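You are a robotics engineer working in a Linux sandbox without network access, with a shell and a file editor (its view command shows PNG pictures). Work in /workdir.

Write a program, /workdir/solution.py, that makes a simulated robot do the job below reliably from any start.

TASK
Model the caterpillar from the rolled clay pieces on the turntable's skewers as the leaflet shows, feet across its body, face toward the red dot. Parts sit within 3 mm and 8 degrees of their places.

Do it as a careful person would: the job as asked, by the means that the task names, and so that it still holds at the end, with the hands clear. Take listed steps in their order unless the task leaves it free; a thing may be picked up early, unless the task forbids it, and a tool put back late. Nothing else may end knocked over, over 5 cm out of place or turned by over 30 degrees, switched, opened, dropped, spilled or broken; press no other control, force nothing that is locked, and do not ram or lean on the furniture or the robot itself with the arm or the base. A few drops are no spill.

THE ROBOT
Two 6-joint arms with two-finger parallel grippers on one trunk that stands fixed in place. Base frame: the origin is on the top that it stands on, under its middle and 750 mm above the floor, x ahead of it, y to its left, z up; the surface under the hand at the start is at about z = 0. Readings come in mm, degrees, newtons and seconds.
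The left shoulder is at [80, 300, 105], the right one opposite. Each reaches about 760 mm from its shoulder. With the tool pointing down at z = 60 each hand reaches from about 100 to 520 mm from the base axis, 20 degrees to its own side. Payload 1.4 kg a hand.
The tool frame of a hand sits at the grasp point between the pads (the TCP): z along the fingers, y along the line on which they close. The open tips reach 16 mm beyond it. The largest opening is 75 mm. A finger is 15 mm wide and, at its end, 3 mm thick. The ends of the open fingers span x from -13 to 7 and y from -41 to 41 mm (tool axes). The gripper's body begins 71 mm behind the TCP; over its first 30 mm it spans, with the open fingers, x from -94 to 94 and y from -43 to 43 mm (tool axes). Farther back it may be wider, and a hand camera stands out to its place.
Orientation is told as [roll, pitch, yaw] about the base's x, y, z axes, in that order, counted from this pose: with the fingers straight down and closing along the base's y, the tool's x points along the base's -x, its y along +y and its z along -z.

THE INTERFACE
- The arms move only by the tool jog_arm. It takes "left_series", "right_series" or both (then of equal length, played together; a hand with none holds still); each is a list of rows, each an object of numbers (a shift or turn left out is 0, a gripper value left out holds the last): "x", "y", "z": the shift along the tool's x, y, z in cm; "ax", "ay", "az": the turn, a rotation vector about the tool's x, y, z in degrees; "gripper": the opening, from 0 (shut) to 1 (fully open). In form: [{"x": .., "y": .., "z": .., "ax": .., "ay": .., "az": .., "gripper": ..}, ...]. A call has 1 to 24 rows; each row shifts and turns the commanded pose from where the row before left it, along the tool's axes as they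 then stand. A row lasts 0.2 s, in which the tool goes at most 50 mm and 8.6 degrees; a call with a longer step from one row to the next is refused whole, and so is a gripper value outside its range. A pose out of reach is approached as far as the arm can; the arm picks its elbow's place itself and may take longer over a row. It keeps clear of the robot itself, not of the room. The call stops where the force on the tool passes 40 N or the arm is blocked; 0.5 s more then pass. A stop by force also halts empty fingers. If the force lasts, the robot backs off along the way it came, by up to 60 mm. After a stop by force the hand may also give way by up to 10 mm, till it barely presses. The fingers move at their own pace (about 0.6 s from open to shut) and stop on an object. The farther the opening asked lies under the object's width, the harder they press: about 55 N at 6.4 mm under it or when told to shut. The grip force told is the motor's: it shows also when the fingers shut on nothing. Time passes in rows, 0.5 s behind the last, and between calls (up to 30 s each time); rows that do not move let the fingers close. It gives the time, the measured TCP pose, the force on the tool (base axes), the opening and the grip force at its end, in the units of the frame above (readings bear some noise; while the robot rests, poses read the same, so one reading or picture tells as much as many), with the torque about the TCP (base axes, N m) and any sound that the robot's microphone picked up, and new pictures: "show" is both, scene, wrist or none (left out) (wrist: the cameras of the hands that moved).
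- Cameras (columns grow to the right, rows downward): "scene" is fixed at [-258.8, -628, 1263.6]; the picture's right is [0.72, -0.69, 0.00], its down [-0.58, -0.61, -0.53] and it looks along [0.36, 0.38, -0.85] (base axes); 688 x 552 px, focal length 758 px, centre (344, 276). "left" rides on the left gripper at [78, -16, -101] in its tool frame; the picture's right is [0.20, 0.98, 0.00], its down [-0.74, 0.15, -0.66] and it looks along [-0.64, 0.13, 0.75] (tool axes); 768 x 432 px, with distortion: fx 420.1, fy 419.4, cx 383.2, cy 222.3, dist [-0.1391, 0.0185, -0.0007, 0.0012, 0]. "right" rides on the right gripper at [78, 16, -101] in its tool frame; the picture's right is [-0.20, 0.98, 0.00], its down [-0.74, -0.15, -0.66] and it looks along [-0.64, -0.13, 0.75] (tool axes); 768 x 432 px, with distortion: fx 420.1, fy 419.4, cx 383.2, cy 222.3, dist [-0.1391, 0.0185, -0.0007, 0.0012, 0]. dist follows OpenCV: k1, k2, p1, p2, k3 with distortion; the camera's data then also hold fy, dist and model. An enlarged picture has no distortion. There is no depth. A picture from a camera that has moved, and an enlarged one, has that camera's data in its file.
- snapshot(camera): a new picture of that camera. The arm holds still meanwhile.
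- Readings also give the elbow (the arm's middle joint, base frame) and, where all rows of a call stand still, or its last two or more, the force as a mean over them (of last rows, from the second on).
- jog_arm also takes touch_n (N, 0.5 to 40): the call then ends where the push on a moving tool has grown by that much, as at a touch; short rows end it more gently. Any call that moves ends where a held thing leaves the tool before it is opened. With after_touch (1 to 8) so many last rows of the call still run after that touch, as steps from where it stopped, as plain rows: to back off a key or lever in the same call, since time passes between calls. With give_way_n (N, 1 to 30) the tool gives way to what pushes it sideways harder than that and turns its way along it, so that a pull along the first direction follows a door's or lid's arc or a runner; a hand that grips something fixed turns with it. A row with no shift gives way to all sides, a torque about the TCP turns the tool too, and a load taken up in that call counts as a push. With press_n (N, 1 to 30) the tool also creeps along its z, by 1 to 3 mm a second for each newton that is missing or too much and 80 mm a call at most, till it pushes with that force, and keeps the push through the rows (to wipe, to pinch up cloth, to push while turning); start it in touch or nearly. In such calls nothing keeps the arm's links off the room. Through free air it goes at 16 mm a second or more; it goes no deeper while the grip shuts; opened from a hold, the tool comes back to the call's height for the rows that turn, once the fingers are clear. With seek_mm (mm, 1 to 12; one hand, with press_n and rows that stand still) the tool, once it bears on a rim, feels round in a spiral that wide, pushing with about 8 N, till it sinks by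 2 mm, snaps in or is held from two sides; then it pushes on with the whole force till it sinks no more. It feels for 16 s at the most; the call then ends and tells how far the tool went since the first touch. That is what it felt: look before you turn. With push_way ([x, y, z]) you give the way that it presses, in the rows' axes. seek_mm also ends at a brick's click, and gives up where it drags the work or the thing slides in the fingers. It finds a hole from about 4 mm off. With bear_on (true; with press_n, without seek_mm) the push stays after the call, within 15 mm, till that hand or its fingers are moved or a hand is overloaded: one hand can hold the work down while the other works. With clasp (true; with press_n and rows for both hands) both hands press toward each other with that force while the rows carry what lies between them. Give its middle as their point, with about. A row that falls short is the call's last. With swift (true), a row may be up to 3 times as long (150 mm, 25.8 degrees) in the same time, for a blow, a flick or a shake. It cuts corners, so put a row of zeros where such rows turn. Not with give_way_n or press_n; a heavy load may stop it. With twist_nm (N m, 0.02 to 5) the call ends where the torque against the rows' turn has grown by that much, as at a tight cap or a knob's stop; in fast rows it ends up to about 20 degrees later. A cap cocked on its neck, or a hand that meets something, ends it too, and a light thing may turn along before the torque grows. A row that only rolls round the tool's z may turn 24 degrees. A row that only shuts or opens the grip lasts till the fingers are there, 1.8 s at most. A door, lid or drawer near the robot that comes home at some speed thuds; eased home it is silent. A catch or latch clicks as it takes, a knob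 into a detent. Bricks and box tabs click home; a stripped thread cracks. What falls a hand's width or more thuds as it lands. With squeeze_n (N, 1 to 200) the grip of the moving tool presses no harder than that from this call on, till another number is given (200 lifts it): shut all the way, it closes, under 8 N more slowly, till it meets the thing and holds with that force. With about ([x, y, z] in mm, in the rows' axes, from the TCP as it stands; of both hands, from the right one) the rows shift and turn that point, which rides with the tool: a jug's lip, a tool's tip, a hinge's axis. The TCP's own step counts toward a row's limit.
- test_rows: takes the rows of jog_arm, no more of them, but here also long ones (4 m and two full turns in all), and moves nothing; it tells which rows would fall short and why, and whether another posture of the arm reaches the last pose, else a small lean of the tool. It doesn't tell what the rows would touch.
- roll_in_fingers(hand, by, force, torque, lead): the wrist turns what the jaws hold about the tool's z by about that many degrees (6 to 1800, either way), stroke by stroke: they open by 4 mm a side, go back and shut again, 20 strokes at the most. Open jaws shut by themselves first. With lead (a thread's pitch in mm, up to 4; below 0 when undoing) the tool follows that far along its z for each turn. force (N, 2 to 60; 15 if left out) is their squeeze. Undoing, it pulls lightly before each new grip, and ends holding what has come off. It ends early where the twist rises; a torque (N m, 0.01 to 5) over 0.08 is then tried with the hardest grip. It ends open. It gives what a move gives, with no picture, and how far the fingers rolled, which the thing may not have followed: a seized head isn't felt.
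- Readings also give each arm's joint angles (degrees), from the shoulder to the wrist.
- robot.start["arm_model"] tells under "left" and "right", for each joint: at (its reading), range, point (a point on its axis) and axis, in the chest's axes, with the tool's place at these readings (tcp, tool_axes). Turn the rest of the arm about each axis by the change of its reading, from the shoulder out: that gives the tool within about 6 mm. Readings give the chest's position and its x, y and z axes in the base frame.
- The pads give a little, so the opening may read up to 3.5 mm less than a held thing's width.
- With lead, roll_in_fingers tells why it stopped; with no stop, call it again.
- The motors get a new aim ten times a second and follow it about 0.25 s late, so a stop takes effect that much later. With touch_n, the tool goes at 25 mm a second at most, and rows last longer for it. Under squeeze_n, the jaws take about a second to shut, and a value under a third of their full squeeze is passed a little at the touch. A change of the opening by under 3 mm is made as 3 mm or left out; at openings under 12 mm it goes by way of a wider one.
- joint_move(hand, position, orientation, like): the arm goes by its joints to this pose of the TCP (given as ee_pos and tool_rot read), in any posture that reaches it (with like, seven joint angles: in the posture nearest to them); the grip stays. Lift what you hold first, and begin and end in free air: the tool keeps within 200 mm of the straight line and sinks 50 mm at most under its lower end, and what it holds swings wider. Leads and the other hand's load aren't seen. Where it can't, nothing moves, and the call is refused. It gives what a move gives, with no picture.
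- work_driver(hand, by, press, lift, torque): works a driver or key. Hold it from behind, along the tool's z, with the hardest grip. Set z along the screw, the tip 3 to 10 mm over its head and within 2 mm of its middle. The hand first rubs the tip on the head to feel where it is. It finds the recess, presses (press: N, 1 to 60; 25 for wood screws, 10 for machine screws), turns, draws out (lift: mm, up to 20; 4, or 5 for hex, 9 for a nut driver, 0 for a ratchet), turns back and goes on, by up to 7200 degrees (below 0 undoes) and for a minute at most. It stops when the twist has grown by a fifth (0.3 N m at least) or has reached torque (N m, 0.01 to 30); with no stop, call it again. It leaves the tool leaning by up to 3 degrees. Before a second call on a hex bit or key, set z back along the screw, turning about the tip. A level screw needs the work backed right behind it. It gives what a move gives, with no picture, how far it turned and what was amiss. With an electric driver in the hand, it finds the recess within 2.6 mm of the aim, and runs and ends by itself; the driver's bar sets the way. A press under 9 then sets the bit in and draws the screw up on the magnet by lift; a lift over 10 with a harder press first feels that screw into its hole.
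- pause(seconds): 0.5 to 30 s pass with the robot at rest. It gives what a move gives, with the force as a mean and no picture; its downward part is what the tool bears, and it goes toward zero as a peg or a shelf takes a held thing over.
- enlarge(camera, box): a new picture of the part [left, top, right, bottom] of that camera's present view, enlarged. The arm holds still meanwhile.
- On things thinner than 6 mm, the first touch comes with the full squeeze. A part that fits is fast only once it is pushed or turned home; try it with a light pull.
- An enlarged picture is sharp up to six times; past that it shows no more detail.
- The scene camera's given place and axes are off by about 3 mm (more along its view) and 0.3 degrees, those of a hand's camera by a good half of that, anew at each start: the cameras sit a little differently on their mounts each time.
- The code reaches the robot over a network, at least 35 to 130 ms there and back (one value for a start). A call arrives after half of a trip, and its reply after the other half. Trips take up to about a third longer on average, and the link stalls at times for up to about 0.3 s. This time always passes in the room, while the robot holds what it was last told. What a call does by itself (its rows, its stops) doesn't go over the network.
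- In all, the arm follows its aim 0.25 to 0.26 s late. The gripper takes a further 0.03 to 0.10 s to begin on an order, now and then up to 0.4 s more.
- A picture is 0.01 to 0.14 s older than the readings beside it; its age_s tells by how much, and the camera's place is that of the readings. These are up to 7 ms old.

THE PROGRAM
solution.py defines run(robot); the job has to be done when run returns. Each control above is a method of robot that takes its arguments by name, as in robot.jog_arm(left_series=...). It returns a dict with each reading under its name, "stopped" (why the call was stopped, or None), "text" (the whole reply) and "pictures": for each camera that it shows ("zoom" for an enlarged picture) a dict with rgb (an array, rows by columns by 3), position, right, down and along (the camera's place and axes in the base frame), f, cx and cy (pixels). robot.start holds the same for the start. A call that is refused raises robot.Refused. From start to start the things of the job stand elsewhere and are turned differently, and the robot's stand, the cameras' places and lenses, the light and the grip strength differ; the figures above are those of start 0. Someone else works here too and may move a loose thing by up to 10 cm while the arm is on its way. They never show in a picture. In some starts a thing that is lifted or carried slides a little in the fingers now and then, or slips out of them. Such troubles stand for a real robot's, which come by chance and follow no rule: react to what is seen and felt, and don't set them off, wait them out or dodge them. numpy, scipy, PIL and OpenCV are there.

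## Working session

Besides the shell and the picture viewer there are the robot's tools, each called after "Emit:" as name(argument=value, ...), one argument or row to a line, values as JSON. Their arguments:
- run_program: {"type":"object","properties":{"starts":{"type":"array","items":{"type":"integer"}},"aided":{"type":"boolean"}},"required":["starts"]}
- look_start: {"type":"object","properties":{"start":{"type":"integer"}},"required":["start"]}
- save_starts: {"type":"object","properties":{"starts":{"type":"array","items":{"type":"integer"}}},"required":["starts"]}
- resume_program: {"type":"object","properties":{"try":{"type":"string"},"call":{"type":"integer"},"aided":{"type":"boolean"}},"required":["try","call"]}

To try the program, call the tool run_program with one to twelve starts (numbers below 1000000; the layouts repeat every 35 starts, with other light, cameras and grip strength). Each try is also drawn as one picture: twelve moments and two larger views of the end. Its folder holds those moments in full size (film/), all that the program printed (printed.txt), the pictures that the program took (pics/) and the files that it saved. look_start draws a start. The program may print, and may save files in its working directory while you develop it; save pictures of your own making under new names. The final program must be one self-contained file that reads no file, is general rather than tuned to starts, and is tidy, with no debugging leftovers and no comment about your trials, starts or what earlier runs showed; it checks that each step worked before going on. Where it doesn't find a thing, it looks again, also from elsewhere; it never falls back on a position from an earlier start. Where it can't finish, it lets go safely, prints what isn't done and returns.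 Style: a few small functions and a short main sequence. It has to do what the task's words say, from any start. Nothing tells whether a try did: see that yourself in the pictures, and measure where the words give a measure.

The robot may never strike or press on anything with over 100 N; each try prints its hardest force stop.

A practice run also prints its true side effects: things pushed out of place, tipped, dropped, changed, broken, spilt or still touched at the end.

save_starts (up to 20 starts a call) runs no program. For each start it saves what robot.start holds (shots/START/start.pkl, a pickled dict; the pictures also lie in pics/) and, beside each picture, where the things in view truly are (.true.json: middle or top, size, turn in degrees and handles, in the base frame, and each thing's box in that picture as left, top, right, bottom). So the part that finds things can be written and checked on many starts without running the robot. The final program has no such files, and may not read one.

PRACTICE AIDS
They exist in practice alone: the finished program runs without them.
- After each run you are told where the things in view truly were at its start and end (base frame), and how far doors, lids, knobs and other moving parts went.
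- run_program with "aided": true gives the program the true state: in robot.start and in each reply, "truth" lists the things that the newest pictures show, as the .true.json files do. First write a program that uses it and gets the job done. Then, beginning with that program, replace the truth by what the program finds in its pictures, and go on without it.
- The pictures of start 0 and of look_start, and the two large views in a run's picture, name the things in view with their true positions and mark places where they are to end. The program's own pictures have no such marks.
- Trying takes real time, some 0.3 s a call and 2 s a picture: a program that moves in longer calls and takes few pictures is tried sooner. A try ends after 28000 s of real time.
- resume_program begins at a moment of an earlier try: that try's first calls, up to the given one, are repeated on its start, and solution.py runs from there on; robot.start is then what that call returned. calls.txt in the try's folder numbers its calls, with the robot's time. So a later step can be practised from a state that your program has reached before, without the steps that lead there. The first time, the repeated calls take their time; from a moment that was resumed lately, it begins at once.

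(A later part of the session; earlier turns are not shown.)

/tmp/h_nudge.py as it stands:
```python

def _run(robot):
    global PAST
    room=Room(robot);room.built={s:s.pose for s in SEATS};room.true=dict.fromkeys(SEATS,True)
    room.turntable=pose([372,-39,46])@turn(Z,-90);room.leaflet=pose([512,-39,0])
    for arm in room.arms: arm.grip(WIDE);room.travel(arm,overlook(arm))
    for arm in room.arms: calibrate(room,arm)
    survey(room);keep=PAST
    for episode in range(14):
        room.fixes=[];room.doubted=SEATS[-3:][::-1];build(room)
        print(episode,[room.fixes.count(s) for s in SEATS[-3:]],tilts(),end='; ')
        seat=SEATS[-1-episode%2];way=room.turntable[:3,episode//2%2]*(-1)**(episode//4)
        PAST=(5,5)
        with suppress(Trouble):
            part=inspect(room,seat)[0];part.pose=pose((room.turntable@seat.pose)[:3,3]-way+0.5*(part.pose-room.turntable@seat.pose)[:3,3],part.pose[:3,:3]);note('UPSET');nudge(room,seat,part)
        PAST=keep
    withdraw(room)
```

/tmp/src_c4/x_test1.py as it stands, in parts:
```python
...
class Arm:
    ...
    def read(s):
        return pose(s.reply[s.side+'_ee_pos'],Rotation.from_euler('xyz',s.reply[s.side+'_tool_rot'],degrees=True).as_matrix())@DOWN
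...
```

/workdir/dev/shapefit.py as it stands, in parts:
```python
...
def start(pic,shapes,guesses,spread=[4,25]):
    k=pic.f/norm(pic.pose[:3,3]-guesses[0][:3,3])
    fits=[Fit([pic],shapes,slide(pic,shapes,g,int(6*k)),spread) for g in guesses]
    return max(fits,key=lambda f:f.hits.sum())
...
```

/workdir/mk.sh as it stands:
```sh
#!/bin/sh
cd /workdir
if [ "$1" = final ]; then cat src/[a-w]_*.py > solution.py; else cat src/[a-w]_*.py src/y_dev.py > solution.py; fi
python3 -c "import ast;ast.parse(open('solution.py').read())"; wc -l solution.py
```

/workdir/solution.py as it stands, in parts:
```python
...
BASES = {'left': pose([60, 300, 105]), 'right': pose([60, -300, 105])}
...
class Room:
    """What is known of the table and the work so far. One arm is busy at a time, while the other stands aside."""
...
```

```bash
cd /workdir; cat src/y_dev.py; sed -n 1,60p src/d_arm.py; sed -n 1,60p src/e_room.py
```

```text
import resource,pickle,time,sys,traceback
np.set_printoptions(precision=1,suppress=True,linewidth=200)
LOG=[];DEV={'t':0,'calls':0,'room':None,'truth':None}
NAMES={'pair of clay feet':FEET,'grey clay ball':GREY,'red clay ball':RED,'cream clay ball':CREAM,'brown clay ball':BROWN,'yellow clay bobble':BOBBLE,'blue clay collar':COLLAR,'green clay head':HEAD,'red clay feeler':FEELER}
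_file=open('dev.txt','w')
def note(*a): print(f"[{DEV['calls']} t{DEV['t']:.0f} v{len(LOG)-1}]",*a,file=_file,flush=True)
class Spy:
    def __init__(s,robot): s.robot=robot;s.start=robot.start;s.Refused=robot.Refused
    def __getattr__(s,name):
        def call(**k):
            r=getattr(s.robot,name)(**k);DEV['calls']+=name!='test_rows';DEV['t']=r.get('t',DEV['t'])
            if r.get('pictures'): DEV['truth']=r.get('truth')
            if name=='test_rows' and 'short' in r['text'] and DEV.get('balk')!=DEV['calls']: DEV['balk']=DEV['calls'];note('      balk',r['text'][:110])
            if r.get('stopped'): note('STOP',r['stopped'])
            if 'sound' in r.get('text','').lower(): note('SOUND',[l for l in r['text'].split('\n') if 'sound' in l.lower()])
            return r
        return call
_look=Arm.look
def look(arm,point=None,radius=40):
    pic=_look(arm,point,radius);fr=sys._getframe(1);tag=fr.f_code.co_name
    if tag=='look_again': tag=fr.f_back.f_code.co_name
    f=f'v{len(LOG):03d}_{tag}.jpg';room=DEV['room']
    LOG.append(dict(file=f,tag=tag,f=pic.f,cx=pic.centre[0],cy=pic.centre[1],eye=pic.pose,tool=arm.tool(),width=arm.width(),side=arm.side,truth=DEV['truth'],reading=arm.reading(),point=point,cast=arm.cast,call=DEV['calls'],
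        load=arm.load and (arm.load.kind.name,arm.load.pose.copy()),turntable=room.turntable,board=room.board,leaflet=room.leaflet,built=len(room.built),loose=[(p.kind.name,p.pose,p.score) for p in room.loose],errors=[a.errors.copy() for a in room.arms],fits=[]))
    cv2.imwrite(f,pic.rgb[:,:,::-1],[cv2.IMWRITE_JPEG_QUALITY,97,cv2.IMWRITE_JPEG_SAMPLING_FACTOR,cv2.IMWRITE_JPEG_SAMPLING_FACTOR_444])
    if len(LOG)%10==0: pickle.dump(LOG,open('log.pkl','wb'))
    return pic
Arm.look=look
_init=Room.__init__
def init(s,robot): _init(s,robot);DEV['room']=s
Room.__init__=init
_recognise=recognise
def recognise(picture,kind,guess,spread):
    fit=_recognise(picture,kind,guess,spread);LOG[-1]['fits'].append((kind.name,guess,spread,fit.pose,fit.quality,fit.marks))
    T=[t for t in DEV['truth'] or [] if NAMES.get(t['name']) is kind];t=min(T,key=lambda t:norm(t['centre']-fit.pose[:3,3]),default=None)
    note('  ',LOG[-1]['tag'],kind.name,f'q{fit.quality:.2f} m{fit.marks} at',fit.pose[:3,3],f'tilt {angle(fit.pose[:3,2],Z):.0f} moved',(fit.pose-guess)[:3,3],f'{kind.difference(fit.pose,guess):.1f}',*(('true',t['centre'],t['tilt'],t['yaw']) if t else ()))
    return fit
_straight=Arm.straight
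def straight(arm,goal,within=np.inf,*a,**k):
    n=DEV['calls'];L=sys._getframe(1).f_locals
    if 'left' in L and 'way' in L and within==1.5: DEV['seq']+=_step(L)+[tilts()];note('NUDGED',*DEV['seq'])
    try: return _straight(arm,goal,within,*a,**k)
    finally:
        if within<100: note('      straight',within,DEV['calls']-n,'err',(arm.tool()-goal)[:3,3],f'{gap(arm.tool(),goal)[1]:.1f}deg F',np.array(arm.reply[arm.side+'_wrist_force']),arm.width())
Arm.straight=straight
def spy(name,show):
    f=globals()[name]
    def g(*a,**k):
        try: r=f(*a,**k)
        except Trouble as e: note(name,'TROUBLE',type(e).__name__,e,[f.name for f in traceback.extract_tb(e.__traceback__) if f.name!='g']);raise
        s=show(r,*a)
        if s: note(name,*s)
        return r
    globals()[name]=g
def att(T): return f'pitch {np.degrees(np.arcsin(T[2,0]*.999999)):.0f} slant {np.degrees(np.arcsin(T[2,1])):.0f}'
spy('best_grasp',lambda r,room,part,on:(part.kind.name,f"{DEV['cost']:.1f}",r[0].side,att(r[1]),r[2]))
spy('grasp_costs',lambda r,*a:DEV.update(cost=r[1].min()) or (('MAKESHIFT',r[1].min()) if len(r[0])>1 else None))
spy('best_seating',lambda r,*a:(att(r[0]),r[1]) if r else ('none',))
spy('best_rest',lambda r,room,arm,on:(r[:3,3],att(r),f'tilt {angle((r@arm.load.pose)[:3,2],Z):.0f}'))
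spy('sight_turntable',lambda r,room,arm:(untwist(inv(room.turntable)@r),))
spy('calibrate',lambda r,room,arm:(arm.side,arm.errors,arm.cast*100))
spy('survey',lambda r,room:(len(room.loose),*[f'{p.kind.name[:5]} {p.score:.2f} {p.pose[:2,3].astype(int)}' for p in room.loose]))
spy('inspect',lambda r,room,seat:(seat.kind.name,r[1],(untwist(inv(room.turntable@seat.pose)@r[0].pose)) if r[0] else None,tilts()))
def tilts():
    F=sorted([t for t in DEV['truth'] or [] if 'feeler' in t['name'] and 165<t['centre'][2]<250],key=lambda t:-t['centre'][1])
    return '/'.join(str(t['tilt']) for t in F)
def _nudge_note(r,room,part,lean):
    w=r[2]@room.turntable[:3,:3];DEV['seq']=['xy'[abs(w).argmax()]+'-+'[int(w.sum()>0)],r[0].side[0]+att(r[1]).replace('pitch ','').replace(' slant ','/')];return (r[0].side,lean,r[2],att(r[1]))
spy('best_nudge',_nudge_note)
spy('best_shove',lambda r,room,part:(part.kind.name,r[0].side,att(r[1]),'tip',apply(r[1],(1,0,16)),'way',r[2]))
def _step(L):
    if L['knob'] is None: return ['lost']
    k=L['lean']+(L['knob']-L['before'])[:3,3];return [f"{(L['arm'].tool()-L['start'])[:3,3]@L['way']:.1f}:{k@L['way']:.1f},{np.cross(Z,L['way'])@k:.1f}"]
_shift=Arm.shift
def shift(arm,by): DEV['seq']+=_step(sys._getframe(1).f_locals);_shift(arm,by)
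Arm.shift=shift
_low=Room.low_way
def low_way(room,arm,goal):
    t=time.process_time()
    try: p=_low(room,arm,goal)
    except Trouble as e: note('low_way NONE');raise
    T=forward(arm.base(),p);note('low_way',f'{time.process_time()-t:.1f}s clear {np.min(room.clearances(arm,p,arm.width(),load=arm.load),0)[1:-1].min():.0f} z',T[::3,2,3].astype(int));return p
Room.low_way=low_way
spy('sight_seat',lambda r,*a:DEV.update(goal=r))
spy('put_on',lambda r,room,seat:(seat.kind.name,'DONE',f'cpu {time.process_time():.0f} rss {resource.getrusage(0).ru_maxrss//1024}'))
for _n in ('recover','verify'): spy(_n,lambda *a:None)
for _n in ('straighten','search','nudge','make_room','shove'): spy(_n,lambda *a:('done',))
_run=run
def run(robot):
    pickle.dump(robot.start,open('start.pkl','wb'))
    try: _run(Spy(robot))
    except Exception: note(traceback.format_exc());print(traceback.format_exc()[-600:])
    pickle.dump(LOG,open('log.pkl','wb'));print('built',len(DEV['room'].built),'t',DEV['t'],'calls',DEV['calls'],'pics',len(LOG))
def resumed(robot,run,index):
    import glob,os
    run=glob.glob(f'/workdir/runs/{run}')[0];L=pickle.load(open(run+'/log.pkl','rb'));e=L[index]
    class R: start=pickle.load(open(run+'/start.pkl' if os.path.exists(run+'/start.pkl') else f"/workdir/shots/{run.split('start')[1]}/start.pkl",'rb'))
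    room=Room(R);K={k.name:k for k in KINDS};K['feet']=FEET;spy=Spy(robot)
    room.turntable,room.board,room.leaflet=e['turntable'],e['board'],e['leaflet'];room.built={s:s.pose for s in SEATS[:e['built']]};room.true=dict.fromkeys(room.built,True)
    room.loose=[Part(K[k],T,s) for k,T,s in e['loose']];room.unseen=np.zeros((0,3))
    for a,er in zip(room.arms,e['errors']):
        a.errors,a.robot,a.reply=er,spy,robot.start;a.cast=[x['cast'] for x in L if x['side']==a.side][-1]
        if a.side==e['side']: room.busy=a;a.load=e['load'] and Part(K[e['load'][0]],e['load'][1])
    return room
def truth(name,near):
    return min([t for t in DEV['truth'] if name in t['name']],key=lambda t:norm(np.subtract(t['centre'],near)))


# ---------------------------------------------------------------- the arms

class Trouble(Exception):
    """A step did not work out; looking again and another attempt may help."""


class OutOfReach(Trouble):
    """No posture was found for a step."""


class Crowded(Trouble):
    """There is no room for the fingers round a part."""


class Stopped(Trouble):
    """A move ended early."""


# How far the readings may be off: the arm's base, its joints' zeros, their sag per N m, the camera's mount.
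DOUBTS = np.r_[30, 30, 1.5, 0.5, 0.7, 5, 0.6, 0.6, 2, 2, 2, 0.02, 0.1, 0.3, 0.6, 5, 1.7, 1.7, 1.7, 0.17, 0.17, 0.17]
PLAY = np.array([0.6, 0.6, 0.4, 0.1, 0.1, 0.15])  # what these errors leave unexplained in a view
CLEAR_RAY = unit(np.array([0, -0.27, 1]))  # the part of a hand camera's view that lies clear of the fingers


def camera_pose(shot):
    return pose(shot['position'], np.transpose([shot['right'], shot['down'], shot['along']]))


def rows_through(poses):
    return [dict(zip(('x', 'y', 'z', 'ax', 'ay', 'az'), (row / [10, 10, 10, 1, 1, 1]).tolist()))
            for row in untwist(inv(poses[:-1]) @ poses[1:])]


class Arm:
    """One arm, moved in true poses: it learns from the turntable's looks how its readings are off."""

    def __init__(self, robot, side):
        self.robot, self.side, self.reply = robot, side, robot.start
        self.lens = robot.start['pictures'][side]
        self.given_mount = inv(self.reading()) @ camera_pose(self.lens)
        self.load = None
        self.forget()

    def forget(self):
        self.errors, self.doubt, self.cast = np.zeros(len(DOUBTS)), np.diag(DOUBTS ** 2), 0

    def reading(self):
        axes = Rotation.from_euler('xyz', self.reply[self.side + '_tool_rot'], degrees=True).as_matrix()
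        return pose(self.reply[self.side + '_ee_pos'], axes) @ DOWN

    def width(self):
        return self.reply[self.side + '_gripper_width']

    def force(self):
        return np.array(self.reply[self.side + '_wrist_force'])

    def holds(self):
        return self.width() > 8


# ---------------------------------------------------------------- what stands where, and moving among it

# The grid of tool attitudes from which views and grips are chosen.
TURNS = np.arange(0, 360, 15)
SLANTS = np.array([-45, -30, -16, -8, 0, 8, 16, 30, 45, 90])
PITCHES = np.arange(-180, 180, 10)
ATTITUDES = turn(Z, TURNS)[:, None, None] @ turn(X, SLANTS)[:, None] @ turn(Y, PITCHES) @ DOWN


def arm_beads(links):
    return np.concatenate([carry(links[2], chain((40, 0, 50), (245, 0, 60), 42, 5)),
                           carry(links[3], chain((0, 0, -74), (85, 0, -74), 36, 3))], -2)


def shoulder_beads(links):
    return np.concatenate([carry(links[0], chain((0, 0, -80), (10, 0, 0), 56, 3)),
                           carry(links[1], chain((0, 0, 60), (0, 0, 240), 40, 5))], -2)


def bead_gaps(a, b):
    return np.min([(norm(bead[:, None, :3] - b[..., :3]) - b[..., 3]).min(1) - bead[:, 3]
                   for bead in a.swapaxes(0, 1)], 0)


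def overlook(arm, yaw=70):
    """A high posture that looks down on the table; at this yaw it is out of the other arm's way."""
    side = 1 if arm.side == 'left' else -1
    return np.clip([yaw * side, 0, 65, 84, -30 * side, 110 * side], *arm.limits(4))


class Room:
    """What is known of the table and the work so far. One arm is busy at a time, while the other stands aside."""

    def __init__(self, robot):
        self.arms = [Arm(robot, side) for side in BASES]
        self.turntable = self.board = self.leaflet = self.busy = None
        self.loose, self.unseen = [], []  # parts that lie about, and places that no picture has shown well
        self.misses = []  # places from which a part failed to come up
        self.built = {}  # the seats that are filled, and how their parts stand on the turntable
        self.doubted, self.fixes = [], []  # the seats to be inspected, and those whose parts were found askew
        self.true = {}  # whether a seat's part sat true when it was last seen

    def solids(self):
        mast = pose(np.mean([arm.base()[:3, 3] for arm in self.arms], 0) - [60, 0, 105])
        standing = [(TURNTABLE_SOLID, self.turntable), (BOARD_SOLID, self.board), (LEAFLET_SOLID, self.leaflet),
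                    (WALL_SOLID, self.leaflet), *[(solid, mast) for solid in MAST_SOLIDS]]
        return [(solid, T) for solid, T in standing if T is not None]

    def floor(self, points):
        on_board = (abs(apply(inv(self.board), points)[..., :2]) < [160, 400]).all(-1)
        return np.where(norm(points[..., :2] - self.turntable[:2, 3]) < 112, TURNTABLE_TOP, BOARD_TOP * on_board)

    def model(self):
        """The shapes of the turntable with what is built on it."""
        return TURNTABLE + [Shape(apply(seat.pose, shape.points), 2.5)
                            for seat in self.built for shape in seat.kind.solids]

    def built_parts(self, but=()):
```

```bash
cd /workdir; cat src/i_task.py
```

```text
# ---------------------------------------------------------------- the steps

def is_sure(kind, fit):
    """Whether a fit tells which way the part lies."""
    tilt_error = np.sqrt(np.diag(np.linalg.inv(fit.certainty)))[3:5].max()
    return kind is FEELER or fit.marks > (kind is HEAD) and tilt_error < 5


def examine(room, part):
    """Look closely at a sighted part, from more sides till it is sure which way it lies. None if it is not there."""
    kind, found = part.kind, []
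    for bearing, slant in zip(DICE.uniform(0, 360) + np.array([0, 90, 210, 330]), (8, 55, 55, 55)):
        place = part.pose[:3, 3]
        arm = room.view(place, (200, 250, 320), apply(turn(Z, bearing) @ turn(Y, slant), Z))
        notice(room, arm.look())
        nearby = {norm(p.pose[:3, 3] - place): p for p in room.loose if p.kind is kind}
        part = nearby[min(nearby)] if min(nearby, default=np.inf) < 25 else part
        fit = recognise(arm.look(part.pose[:3, 3], kind.radius + 10), kind, pose(part.pose[:3, 3]), [4, 8, 100, 100])
        threaded = norm(apply(room.turntable, SKEWERS)[:, :2] - fit.pose[:2, 3]).min() < 5
        if fit.quality > 0.55 and not threaded:
            found.append(Part(kind, settled(room, kind, fit.pose), 1 if is_sure(kind, fit) else 0.9))
        if found[-1].examined() if found else fit.quality < 0.4:
            break
    if kind is BOBBLE and len(found) > 2 and all(angle(p.pose[:3, 2], Z) < 15 for p in found):
        found = [Part(kind, pose(found[0].pose[:3, 3]))]  # its flat shows from no side, so it stands on it
    found = sorted(found, key=lambda p: (-p.score, p.pose[2, 2]))[:1]
    room.loose = best_parts(room, found + [other for other in room.loose if other is not part])
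    return found[0] if found else None


def find(room, kind):
    """Examine the likeliest sighting of a kind; failing that, survey anew and then search the hidden places."""
    for attempt in range(60):
        sightings = [part for part in room.loose if part.kind is kind]
        part = sightings and examine(room, max(sightings, key=lambda part: part.score + DICE.uniform(0, 0.1)))
        if part:
            return part
        if attempt == 0:
            survey(room)
        elif len(room.unseen):
            search(room)
        else:
            break
    raise Trouble(f'no {kind.name} is to be seen')


def look_again(room, arm, part, spread):
    """The pose of a part that should be near where it was; None if it is not."""
    picture = arm.look(part.pose[:3, 3], part.kind.radius + 10)
    for other in room.built_parts([part]):
        picture = picture.behind(other.kind.solids, other.pose)
    fit = recognise(picture, part.kind, part.pose, spread)
    return fit.pose if fit.quality > 0.5 else None


def ease(arm, goal, within=1):
    """Go gently to a pose near things; True if the tool got there, or touched only just short of it."""
    with suppress(Stopped):
        arm.straight(goal, within, touch_n=10)
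    return gap(arm.tool(), goal)[0] < 4


def approach(room, part, onward):
    """Bring open fingers before a part and see that it lies as planned; gives the arm, its goal and the width."""
    kind = part.kind
    for slack in (8, 16, 24):
        arm, tool, width = best_grasp(room, part, onward)
        room.travel(arm, backward(arm.base(), withdrawn(tool)))
        planned, seen = part.pose, look_again(room, arm, part, [3, 2, 25, 25] if kind is FEELER else [3, 2, 8, 8])
        if seen is None:
            break
        part.pose = seen if kind is not FEELER else settled(room, kind, seen)
        if gap(seen, planned)[0] < 6 and (kind.difference(part.pose, planned) < slack or not part.examined()):
            return arm, pose(seen[:3, 3] - planned[:3, 3]) @ tool, width
    raise Trouble(f'the {kind.name} does not lie as it did')


def grasp(room, part, onward):
    """Close the fingers on a part and check its width between them; gives the arm."""
    arm, tool, width = approach(room, part, onward)
    arm.straight(withdrawn(tool, 20), 2)
    if ease(arm, tool):
        arm.grip(0)
        if abs(arm.width() + 1.5 - width) < 4:
            arm.load = Part(part.kind, inv(arm.tool()) @ part.pose)
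            arm.load.pose[1, 3] = 0
            return arm
    release(arm, width)
    raise Trouble(f'the fingers missed the {part.kind.name}')


def release(arm, width):
    arm.load = None
    arm.grip(width + OPEN)
    arm.straight(withdrawn(arm.tool()))


def measure_load(room, arm):
    """See how the part sits in the fingers; gives by how much that has changed."""
    kind, before = arm.load.kind, arm.load.pose
    seen = look_again(room, arm, Part(kind, arm.tool() @ before), [3, 3, 12, 12]) if arm.holds() else None
    if seen is None:
        raise Trouble(f'the {kind.name} has slipped')
    arm.load.pose = inv(arm.tool()) @ seen
    aside = np.clip(arm.load.pose[1, 3], -1, 1)  # it lies midway between the pads, so this is the camera's error
    arm.errors[16:19] -= 0.3 * aside * arm.given_mount[1, :3]
    return gap(arm.load.pose, before)[0], kind.difference(arm.load.pose, before)


def set_down(room, arm, onward):
    tool = best_rest(room, arm, onward)
    room.bring(arm, raised(tool, LIFT))
    ease(arm, tool)
    room.loose.append(Part(arm.load.kind, pose((arm.tool() @ arm.load.pose)[:3, 3]), 0.9))
    release(arm, arm.width())


def take_up(room, part, onward):
    """Grasp and lift a part, and see that it came along; after two failures at one place, room has to be made."""
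    if sum(norm(place - part.pose[:3, 3]) < 12 for place in room.misses) > 1:
        raise Crowded(f'the {part.kind.name} does not come up from where it lies')
    room.misses.append(part.pose[:3, 3])
    arm = grasp(room, part, onward)
    room.loose = [other for other in room.loose if other is not part]
    arm.straight(raised(arm.tool(), LIFT))
    measure_load(room, arm)
    room.misses.pop()
    return arm


def move_aside(room, part):
    set_down(room, take_up(room, part, any_grip(room.arms)), any_grip(room.arms))


def shove(room, part):
    """Push a part a little way along; where it ends up has to be seen afterwards."""
    arm, start, way = best_shove(room, part)
    arm.grip(FORK)
    room.travel(arm, backward(arm.base(), raised(start, APPROACH)))
    seen = look_again(room, arm, part, [3, 2, 25, 25])
    if seen is not None:
        start = pose((seen - part.pose)[:3, 3]) @ start
    arm.straight(raised(start, 20), 2)
    for along in np.linspace(0, RUN_UP + SHOVE, 5):
        if not ease(arm, pose(along * way) @ start):
            break
    arm.straight(pose(APPROACH * Z - RUN_UP * way) @ arm.tool())
    arm.grip(WIDE)
    part.pose, part.score = pose(SHOVE / 2 * way) @ part.pose, 0.45


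def make_room(room, part):
    """For a part that cannot be taken as it lies: move it in any grip if it is round, push it, or move a neighbour."""
    if len(part.kind.beads) == 1:
        part.pose, part.score = pose(part.pose[:3, 3]), 0.9
        with suppress(Crowded):
            return move_aside(room, part)
    room.misses = []
    with suppress(Crowded):
        return shove(room, part)
    near = [other for other in room.loose if other is not part and gap(other.pose, part.pose)[0] < 100]
    other = near and examine(room, min(near, key=lambda other: gap(other.pose, part.pose)[0] + DICE.uniform(0, 30)))
    if other:
        with suppress(Crowded):
            move_aside(room, other)


def fetch(room, seat):
    """Take up a part in a grip that can seat it, setting it down and taking it anew till it is so."""
    for _ in range(8):
        part, onward = find(room, seat.kind), onward_costs(room, seat)
        try:
            arm = take_up(room, part, with_detour(onward))
        except Crowded:
            make_room(room, part)
            continue
        if part.examined() and best_seating(room, arm, seat):
            return arm
        set_down(room, arm, onward)
    raise Trouble(f'no grip serves to seat the {seat.kind.name}')


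def sight_turntable(room, arm):
    """Where the turntable stands as this camera sees it from here."""
    picture, model = arm.look(), room.model()
    fit = max((Fit([picture], model, room.turntable, [2.5, 0.6], (10, 6, 4, 3), start)
               for start in (room.turntable, slide(picture, model, room.turntable, 16))), key=lambda fit: fit.score)
    if fit.quality < 0.5:
        raise Trouble('the turntable is not where it was')
    return fit.pose


def sight_seat(room, arm, seat):
    """The seat's pose as the camera sees it from here: a feeler goes by the head, all else by the turntable."""
    if seat.kind is not FEELER:
        return sight_turntable(room, arm) @ seat.pose
    turntable = room.turntable
    with suppress(Trouble):
        turntable = sight_turntable(room, arm)
    head = turntable @ HEAD_SEAT.pose
    picture = arm.look(head[:3, 3], 36)
    for other in set(SEATS[-2:]) & set(room.built):
        picture = picture.behind(FEELER.solids, turntable @ room.built[other])
    if arm.load:
        picture = picture.behind(FEELER.solids, arm.tool() @ arm.load.pose)
    fit = recognise(picture, HEAD, head, [1.5, 1.5, 2, 5])
    if fit.quality < 0.5:
        raise Trouble('the head cannot be made out')
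    return pose((fit.pose @ inv(HEAD_SEAT.pose) @ seat.pose)[:3, 3], turntable[:3, :3])


def tool_for(arm, goal):
    """The tool pose that brings the load to a goal with the least turn."""
    period = arm.load.kind.period
    tools = goal @ turn(Z, np.arange(0, 360, period if period > 15 else 1)) @ inv(arm.load.pose)
    return tools[gap(tools, arm.tool())[1].argmin()]


def thread_on(room, arm, seat):
    """Line the load up over its seat, see that it threads on, lower it and let go."""
    seating = best_seating(room, arm, seat)
    if not seating:
        raise Trouble(f'the {seat.kind.name} cannot be seated in this grip')
    tool, height = seating
    room.bring(arm, raised(tool, seat.depth + HOVER))
    for _ in range(1 if seat.kind is BOBBLE else 4):  # a bobble may turn in the fingers unseen
        measure_load(room, arm)
        goal = sight_seat(room, arm, seat)
        arm.straight(raised(tool_for(arm, goal), seat.depth + (18 if seat.kind is FEELER else 8)), 1.5)
        measure_load(room, arm)
        tool, entered = tool_for(arm, goal), max(seat.depth - 8, height)
        arm.straight(raised(tool, seat.depth + 3), 0.7)
        if ease(arm, raised(tool, entered), 1.5) and np.less(measure_load(room, arm), (3, 10)).all():
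            for above in np.linspace(entered, height, 2 + int(seat.depth / 20))[1:]:
                ease(arm, raised(tool, above), 0.9 if seat.kind is FEELER else 2)
            room.built[seat] = seat.pose
            return release(arm, arm.width())
        arm.straight(raised(tool, seat.depth + HOVER))
    raise Trouble(f'the {seat.kind.name} does not thread on')


def sight_seated(room, arm, seat):
    """The pose of a seat's part, or None. Of a feeler only the knob counts, which can only sway sideways."""
    goal = sight_seat(room, arm, seat)
    seen = look_again(room, arm, Part(seat.kind, goal), SWAY if seat.kind is FEELER else [1, 4, 4, 30])
    if seen is None or norm((seen - goal)[:2, 3]) > 8 or angle(seen[:3, 2], Z) > 25:
        return None
    if seat.kind is FEELER:
        ray = (seen - arm.eye())[:3, 3]
        seen = pose(seen[:3, 3] - ray * (seen - goal)[2, 3] / ray[2], goal[:3, :3])
    return room.turntable @ seat.pose @ inv(goal) @ seen


def inspect(room, seat):
    """The part that is on a seat, if any, and whether it sits true."""
    kind, place = seat.kind, room.turntable @ seat.pose
    arm = room.view(place[:3, 3], (200, 250, 320), (3 if kind is FEELER else 1.2) * Z - room.turntable[:3, 1])
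    seen = sight_seated(room, arm, seat)
    if seen is None:
        return None, False
    if kind is FEELER:
        return Part(kind, seen), gap(seen, place)[0] < 3 + room.fixes.count(seat) / 80
    return Part(kind, seen), (seen - place)[2, 3] < 2.5 and (kind.period == 15 or kind.difference(seen, place) < 5)


def straighten(room, seat, part):
    """Take hold of a part on its seat, and turn or press it home."""
    goal, widths = room.turntable @ seat.pose, grip_widths(seat.kind)
    tools = goal @ pinching(seat.kind, ATTITUDES)
    arm = grasp(room, part, {arm: way_costs(room, arm, [tools], widths, [part]).clip(max=DETOUR) for arm in room.arms})
    try:
        measure_load(room, arm)
        goal[:2, 3] = (arm.tool() @ arm.load.pose)[:2, 3]
        ease(arm, raised(tool_for(arm, goal), 0.5), 0.8)
    finally:
        release(arm, arm.width())


def nudge(room, seat, part):
    """Push a leaning feeler a little past the vertical, which brings its tip to the middle of the hole. It is not
    gripped, so that the loose head is not shaken, and no two pushes are alike, so that it cannot rock to and fro."""
    lean, past = (part.pose - room.turntable @ seat.pose)[:3, 3], DICE.uniform(*PAST)
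    arm, start, way = best_nudge(room, part, lean)
    arm.grip(WIDE)
    room.travel(arm, backward(arm.base(), withdrawn(start)))
    arm.straight(withdrawn(start, 12), 1)
    knob = before = look_again(room, arm, part, SWAY)
    if before is None:
        raise Trouble('the feeler is not where it was')
    start = pose((before - part.pose)[:3, 3]) @ start
    ease(arm, start, 1.5)
    for _ in range(20):
        knob = look_again(room, arm, Part(FEELER, knob), SWAY)
        left = 0 if knob is None else past - (lean + (knob - before)[:3, 3]) @ way
        if left <= 0 or gap(arm.tool(), start)[0] > norm(lean) + 8:
            break
        arm.shift(min(0.5 + 0.3 * left, 1.8) * way)
    arm.straight(pose(-3 * way) @ arm.tool(), 1.5)
    arm.straight(withdrawn(arm.tool()))


def doubt(room, seat, within=65):
    """Have a seat inspected next, and then those so near it whose parts can turn or lean."""
    near = [other for other in room.built
            if other.kind in (FEET, HEAD, FEELER) and gap(other.pose, seat.pose)[0] < within]
    room.doubted = list(dict.fromkeys([seat] + near + room.doubted))


def put_on(room, seat):
    thread_on(room, fetch(room, seat), seat)
    doubt(room, seat)


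def verify(room, seat):
    """Note whether a seat's part is on it, and set it right if need be. A part once seen on a skewer stays there."""
    covered = seat.kind is FEET and SEATS[SEATS.index(seat) + 4] in room.built
    part, true = (None, False) if covered else inspect(room, seat)
    room.doubted.remove(seat)
    if part:
        room.built[seat], room.true[seat] = inv(room.turntable) @ part.pose, true
    elif seat not in room.true or seat.kind is FEELER:
        room.built.pop(seat, None)
    if part and not true and room.fixes.count(seat) < 60:
        room.fixes.append(seat)
        doubt(room, seat)
        (nudge if seat.kind is FEELER else straighten)(room, seat, part)


def back_off(arm):
    """Rise straight up, as far as the arm can, to above the skewers."""
    for height in (240, 200, 160, 120, 80):
        with suppress(Trouble):
            return arm.straight(raised(arm.tool(), max(height - arm.tool()[2, 3], 10)))


def recover(room):
    """Get clear, find out what has moved, and empty the hand."""
    back_off(room.busy)
    for arm in room.arms:
        if arm.load:
            arm.grip(0)
            arm.load = arm.load if arm.holds() else None
    survey(room)
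    for arm in room.arms:
        if arm.load:
            set_down(room, arm, any_grip([arm]))


def prepare(room):
    """Calibrate both arms on the turntable and survey the table; begin anew if things move meanwhile."""
    for _ in range(5):
        try:
            room.turntable = None
            for arm in room.arms:
                room.travel(arm, overlook(arm))
            for arm in room.arms:
                calibrate(room, arm)
            if not room.arms[0].learn(find_turntable(room, room.arms[0]), room.turntable):
                raise Trouble('the turntable was moved')
            survey(room)
            return True
        except Trouble as trouble:
            print(f'{trouble}; looking again')
    return False


def build(room):
    """Put on the parts in their order and inspect them; after any trouble, look round and go on."""
    troubles, upset = [], False
    for _ in range(600):
        todo = room.doubted + [seat for seat in SEATS if seat not in room.built]
        if not todo or troubles.count(len(room.built)) > 9:
            return
        try:
            if upset:
                recover(room)
            upset = False
            (verify if room.doubted else put_on)(room, todo[0])
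        except Trouble as trouble:
            print(f'{trouble}; looking again')
            doubt(room, todo[0], np.inf)
            troubles.append(len(room.built))
            upset = True


def withdraw(room):
    """Set down what a hand still holds, and lift the hands clear."""
    for _ in range(3):
        with suppress(Trouble):
            if any(arm.load for arm in room.arms):
                recover(room)
            return room.travel(room.busy, overlook(room.busy))


def report(room):
    missing = [seat.kind.name for seat in SEATS if seat not in room.built]
    askew = [seat.kind.name for seat in room.built if not room.true.get(seat)]
    if missing or askew:
        print(f'Not done. Missing: {missing}. Not seen to sit true: {askew}.')
    else:
        print('The caterpillar is done.')


def run(robot):
    room = Room(robot)
    if prepare(room):
        build(room)
    withdraw(room)
    report(room)
```

```bash
cd /workdir; python3 - <<'E'
s=open('/tmp/h_nudge.py').read()
s=s.replace("    room=Room(robot);","    robot.start['pictures']={side:robot.snapshot(camera=side)['pictures'][side] for side in BASES}\n    room=Room(robot);")
open('/tmp/h_nudge.py','w').write(s)
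E
./mk.sh; cat /tmp/h_nudge.py >> solution.py; tail -20 solution.py; sed -n 175,224p src/h_plan.py
```

```text
1843 solution.py
def truth(name,near):
    return min([t for t in DEV['truth'] if name in t['name']],key=lambda t:norm(np.subtract(t['centre'],near)))

def _run(robot):
    global PAST
    robot.start['pictures']={side:robot.snapshot(camera=side)['pictures'][side] for side in BASES}
    room=Room(robot);room.built={s:s.pose for s in SEATS};room.true=dict.fromkeys(SEATS,True)
    room.turntable=pose([372,-39,46])@turn(Z,-90);room.leaflet=pose([512,-39,0])
    for arm in room.arms: arm.grip(WIDE);room.travel(arm,overlook(arm))
    for arm in room.arms: calibrate(room,arm)
    survey(room);keep=PAST
    for episode in range(14):
        room.fixes=[];room.doubted=SEATS[-3:][::-1];build(room)
        print(episode,[room.fixes.count(s) for s in SEATS[-3:]],tilts(),end='; ')
        seat=SEATS[-1-episode%2];way=room.turntable[:3,episode//2%2]*(-1)**(episode//4)
        PAST=(5,5)
        with suppress(Trouble):
            part=inspect(room,seat)[0];part.pose=pose((room.turntable@seat.pose)[:3,3]-way+0.5*(part.pose-room.turntable@seat.pose)[:3,3],part.pose[:3,:3]);note('UPSET');nudge(room,seat,part)
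        PAST=keep
    withdraw(room)
        after = sum(min(grasp_costs(cleared, there, any_grip(room.arms))[1].min(), DETOUR) for there in moved)
        after += norm(place + SHOVE * way - room.board[:3, 3]) / 20 + DICE.uniform(0, 1)
        for arm in room.arms:
            costs = after + (angle(tools[:, :3, 2], -Z) / 40) ** 2 + np.maximum(
                way_costs(room, arm, [tools, raised(tools, APPROACH)], FORK - OPEN),
                way_costs(cleared, arm, pushing, FORK - OPEN))
            options += [(costs[i], arm, tools[i], way) for i in np.argsort(costs)[:5] if np.isfinite(costs[i])]
    for _, arm, tool, way in sorted(options, key=lambda option: option[0]):
        room.take_turn(arm)
        if arm.reaches([raised(tool, APPROACH), tool, pose((RUN_UP + SHOVE) * way) @ tool]):
            return arm, tool, way
    raise Crowded(f'no way to push the {kind.name}')


def best_nudge(room, part, lean):
    """The arm, tool pose and direction for pushing a feeler's knob back with one pad, across the head or along it."""
    ways = np.vstack([room.turntable[:3, :2].T, -room.turntable[:3, :2].T])
    way, knob = ways[(ways @ lean).argmin()], part.pose[:3, 3]
    behind = [p for p in room.built_parts() if p.kind is FEELER and (knob - p.pose[:3, 3]) @ way > 15]
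    spare = min([2.5] + [(knob - p.pose[:3, 3]) @ way / 2 - 10.2 for p in behind])  # the finger goes between the knobs
    tools = pose(knob - spare * way, room.turntable[:3, :3]) @ ATTITUDES.reshape(-1, 4, 4)
    facing = tools[:, :3, 1] @ way
    tools = (tools @ pose(np.outer(np.sign(facing) * (WIDE / 2 - 8.4), Y) - 10.5 * Z))[abs(facing) > 0.8]
    stations = [withdrawn(tools), tools, pose(8 * way) @ tools]
    pads, fingers = tools[:, :3, 1], tools[:, :3, 2]
    askew = 50 * abs(pads @ np.cross(Z, way)) + 20 * (pads @ Z) ** 2 + (angle(fingers, -Z) / 60) ** 2
    askew += DICE.uniform(0, 1, len(tools))
    costs = np.array([way_costs(room, arm, stations, WIDE - OPEN, [part] + behind) + askew + 2 * (arm is not room.busy)
                      for arm in room.arms])
    arm, best = np.unravel_index(costs.argmin(), costs.shape)
    if np.isinf(costs[arm, best]):
        raise Crowded('no way to stand the feeler up')
    return room.arms[arm], tools[best], way


def settled(room, kind, T):
    """A seen pose with what must hold for a part at rest; a spin that makes no odds brings its y axis level."""
    if kind is COLLAR and T[2, 2] < 0:
        T = T @ turn(X, 180)
    spin, tilt = np.degrees(np.arctan2(T[2, 1], T[2, 0])), angle(T[:3, 2], Z)
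    T = T @ turn(Z, spin)
    if tilt < 6:
        T = T @ turn(Y, tilt)
    if kind is FEELER and 50 < tilt < 120 and np.ptp(room.floor(carry(T, kind.beads)[:, :3])) == 0:
        T = T @ turn(Y, tilt - 81)
    if kind.period > 15:
        T = T @ turn(Z, -spin)
    floors = np.array([0, BOARD_TOP, TURNTABLE_TOP]) - (T[2, 3] - kind.height(T))
    sink = floors[abs(floors).argmin()]
    return raised(T, max(sink * (abs(sink) < 3.5), floors[0]))
```

Emit:
resume_program(
  try="057_start214",
  call=1524,
  aided=true,
)

```text
start 214: the program ran to its end; ended at 5907 s after 3257 calls; force stops 0; side effects: none; picture: runs/060_start214/film.png
truly, at the start (base frame, mm): modelling turntable middle [372.0, -39.0, 74.0], turned -90.0 degrees; pair of clay feet middle [164.0, 263.0, 7.0], turned -164.0 degrees; grey clay ball middle [480.0, 333.0, 34.0], turned -129.0 degrees; pair of clay feet middle [199.0, 208.0, 17.0], turned -69.0 degrees; red clay ball middle [355.0, 351.0, 32.0], turned 154.0 degrees; yellow clay bobble middle [164.0, -318.0, 9.0], turned 137.0 degrees; cream clay ball middle [383.0, 183.0, 29.0], turned 158.0 degrees; yellow clay bobble middle [287.0, -280.0, 19.0], turned 59.0 degrees; pair of clay feet middle [220.0, 354.0, 17.0], turned 115.0 degrees; brown clay ball middle [371.0, 292.0, 25.0], turned -45.0 degrees; yellow clay bobble middle [227.0, -405.0, 19.0], turned -177.0 degrees; blue clay collar middle [300.0, -436.0, 16.0], turned 153.0 degrees; green clay head middle [431.0, -289.0, 35.0], turned 147.0 degrees; red clay feeler middle [185.0, -142.0, 23.0], turned 155.0 degrees; red clay feeler middle [242.0, -306.0, 16.0], turned -92.0 degrees; caterpillar ware board middle [352.0, -39.0, 12.0], turned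 -90.0 degrees
truly, at the end (base frame, mm): modelling turntable middle [372.0, -39.0, 74.0], turned -90.0 degrees; grey clay ball middle [369.0, 19.0, 83.0], turned 148.0 degrees; pair of clay feet middle [374.0, -76.0, 53.0], turned -90.0 degrees; red clay ball middle [378.0, -30.0, 81.0], turned 21.0 degrees; yellow clay bobble middle [378.0, -31.0, 112.0], turned -132.0 degrees; pair of clay feet middle [368.0, 20.0, 53.0], turned -90.0 degrees; cream clay ball middle [374.0, -75.0, 78.0], turned -104.0 degrees; yellow clay bobble middle [363.0, -114.0, 99.0], turned 57.0 degrees; pair of clay feet middle [378.0, -31.0, 53.0], turned 86.0 degrees; yellow clay bobble middle [374.0, -75.0, 105.0], turned -164.0 degrees; green clay head middle [368.0, 19.0, 143.0], turned -92.0 degrees; red clay feeler middle [369.0, 6.0, 174.0], turned -139.0 degrees; red clay feeler middle [371.0, 34.0, 174.0], turned 12.0 degrees
0 [0, 3, 1] 4/2; 1 [0, 0, 4] 4/3; 2 [0, 3, 0] 1/5; 3 [0, 0, 4] 1/5; 4 [0, 1, 3] 3/3; 5 [0, 2, 1] 0/3; 6 [0, 5, 4] 4/2; 7 [0, 2, 1] 6/3; 8 [0, 11, 5] 4/4; 9 [0, 0, 2] 4/4; 10 [0, 2, 5] 4/5; 11 [0, 0, 2] 4/5; 12 [0, 4, 1] 4/2; 13 [0, 5, 6] 4/2; built 15 t 5907.2 calls 3257 pics 1276
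```

```bash
cd /workdir; ./mk.sh final; awk 'length>120' solution.py | wc -l; cp solution.py final_v3.py; rm -rf /tmp/src_v3; cp -r src /tmp/src_v3; md5sum solution.py; grep -n "open(\|pickle\|truth\|note(" solution.py | head; ls runs | sed 's/.*start//' | sort -n | uniq | tr '\n' ' '; ls shots | sort -n | tr '\n' ' '
```

```text
1736 solution.py
0
84497b938aae68964823bf89692a6a0d  solution.py
542:    def learn(self, fit, truth):
543:        """A Kalman step from a thing that was seen at fit.pose and stands at truth; False if that cannot be."""
549:            misses = untwist(inv(truth) @ self.eye() @ seen)
0 1 2 3 4 7 9 10 12 14 17 18 19 22 24 25 35 36 37 39 40 41 43 45 46 48 50 51 52 53 55 56 57 58 60 62 63 64 65 66 67 68 72 73 77 79 82 84 85 89 94 96 103 104 140 141 143 144 145 146 148 149 154 156 157 160 164 166 174 184 192 194 195 201 208 210 211 212 213 214 215 227 230 236 243 0 1 2 3 4 5 6 7 8 9 10 11 12 13 14 15 16 17 18 19 20 21 22 23 24 25 26 27 28 29 30 31 32 33 34 
```

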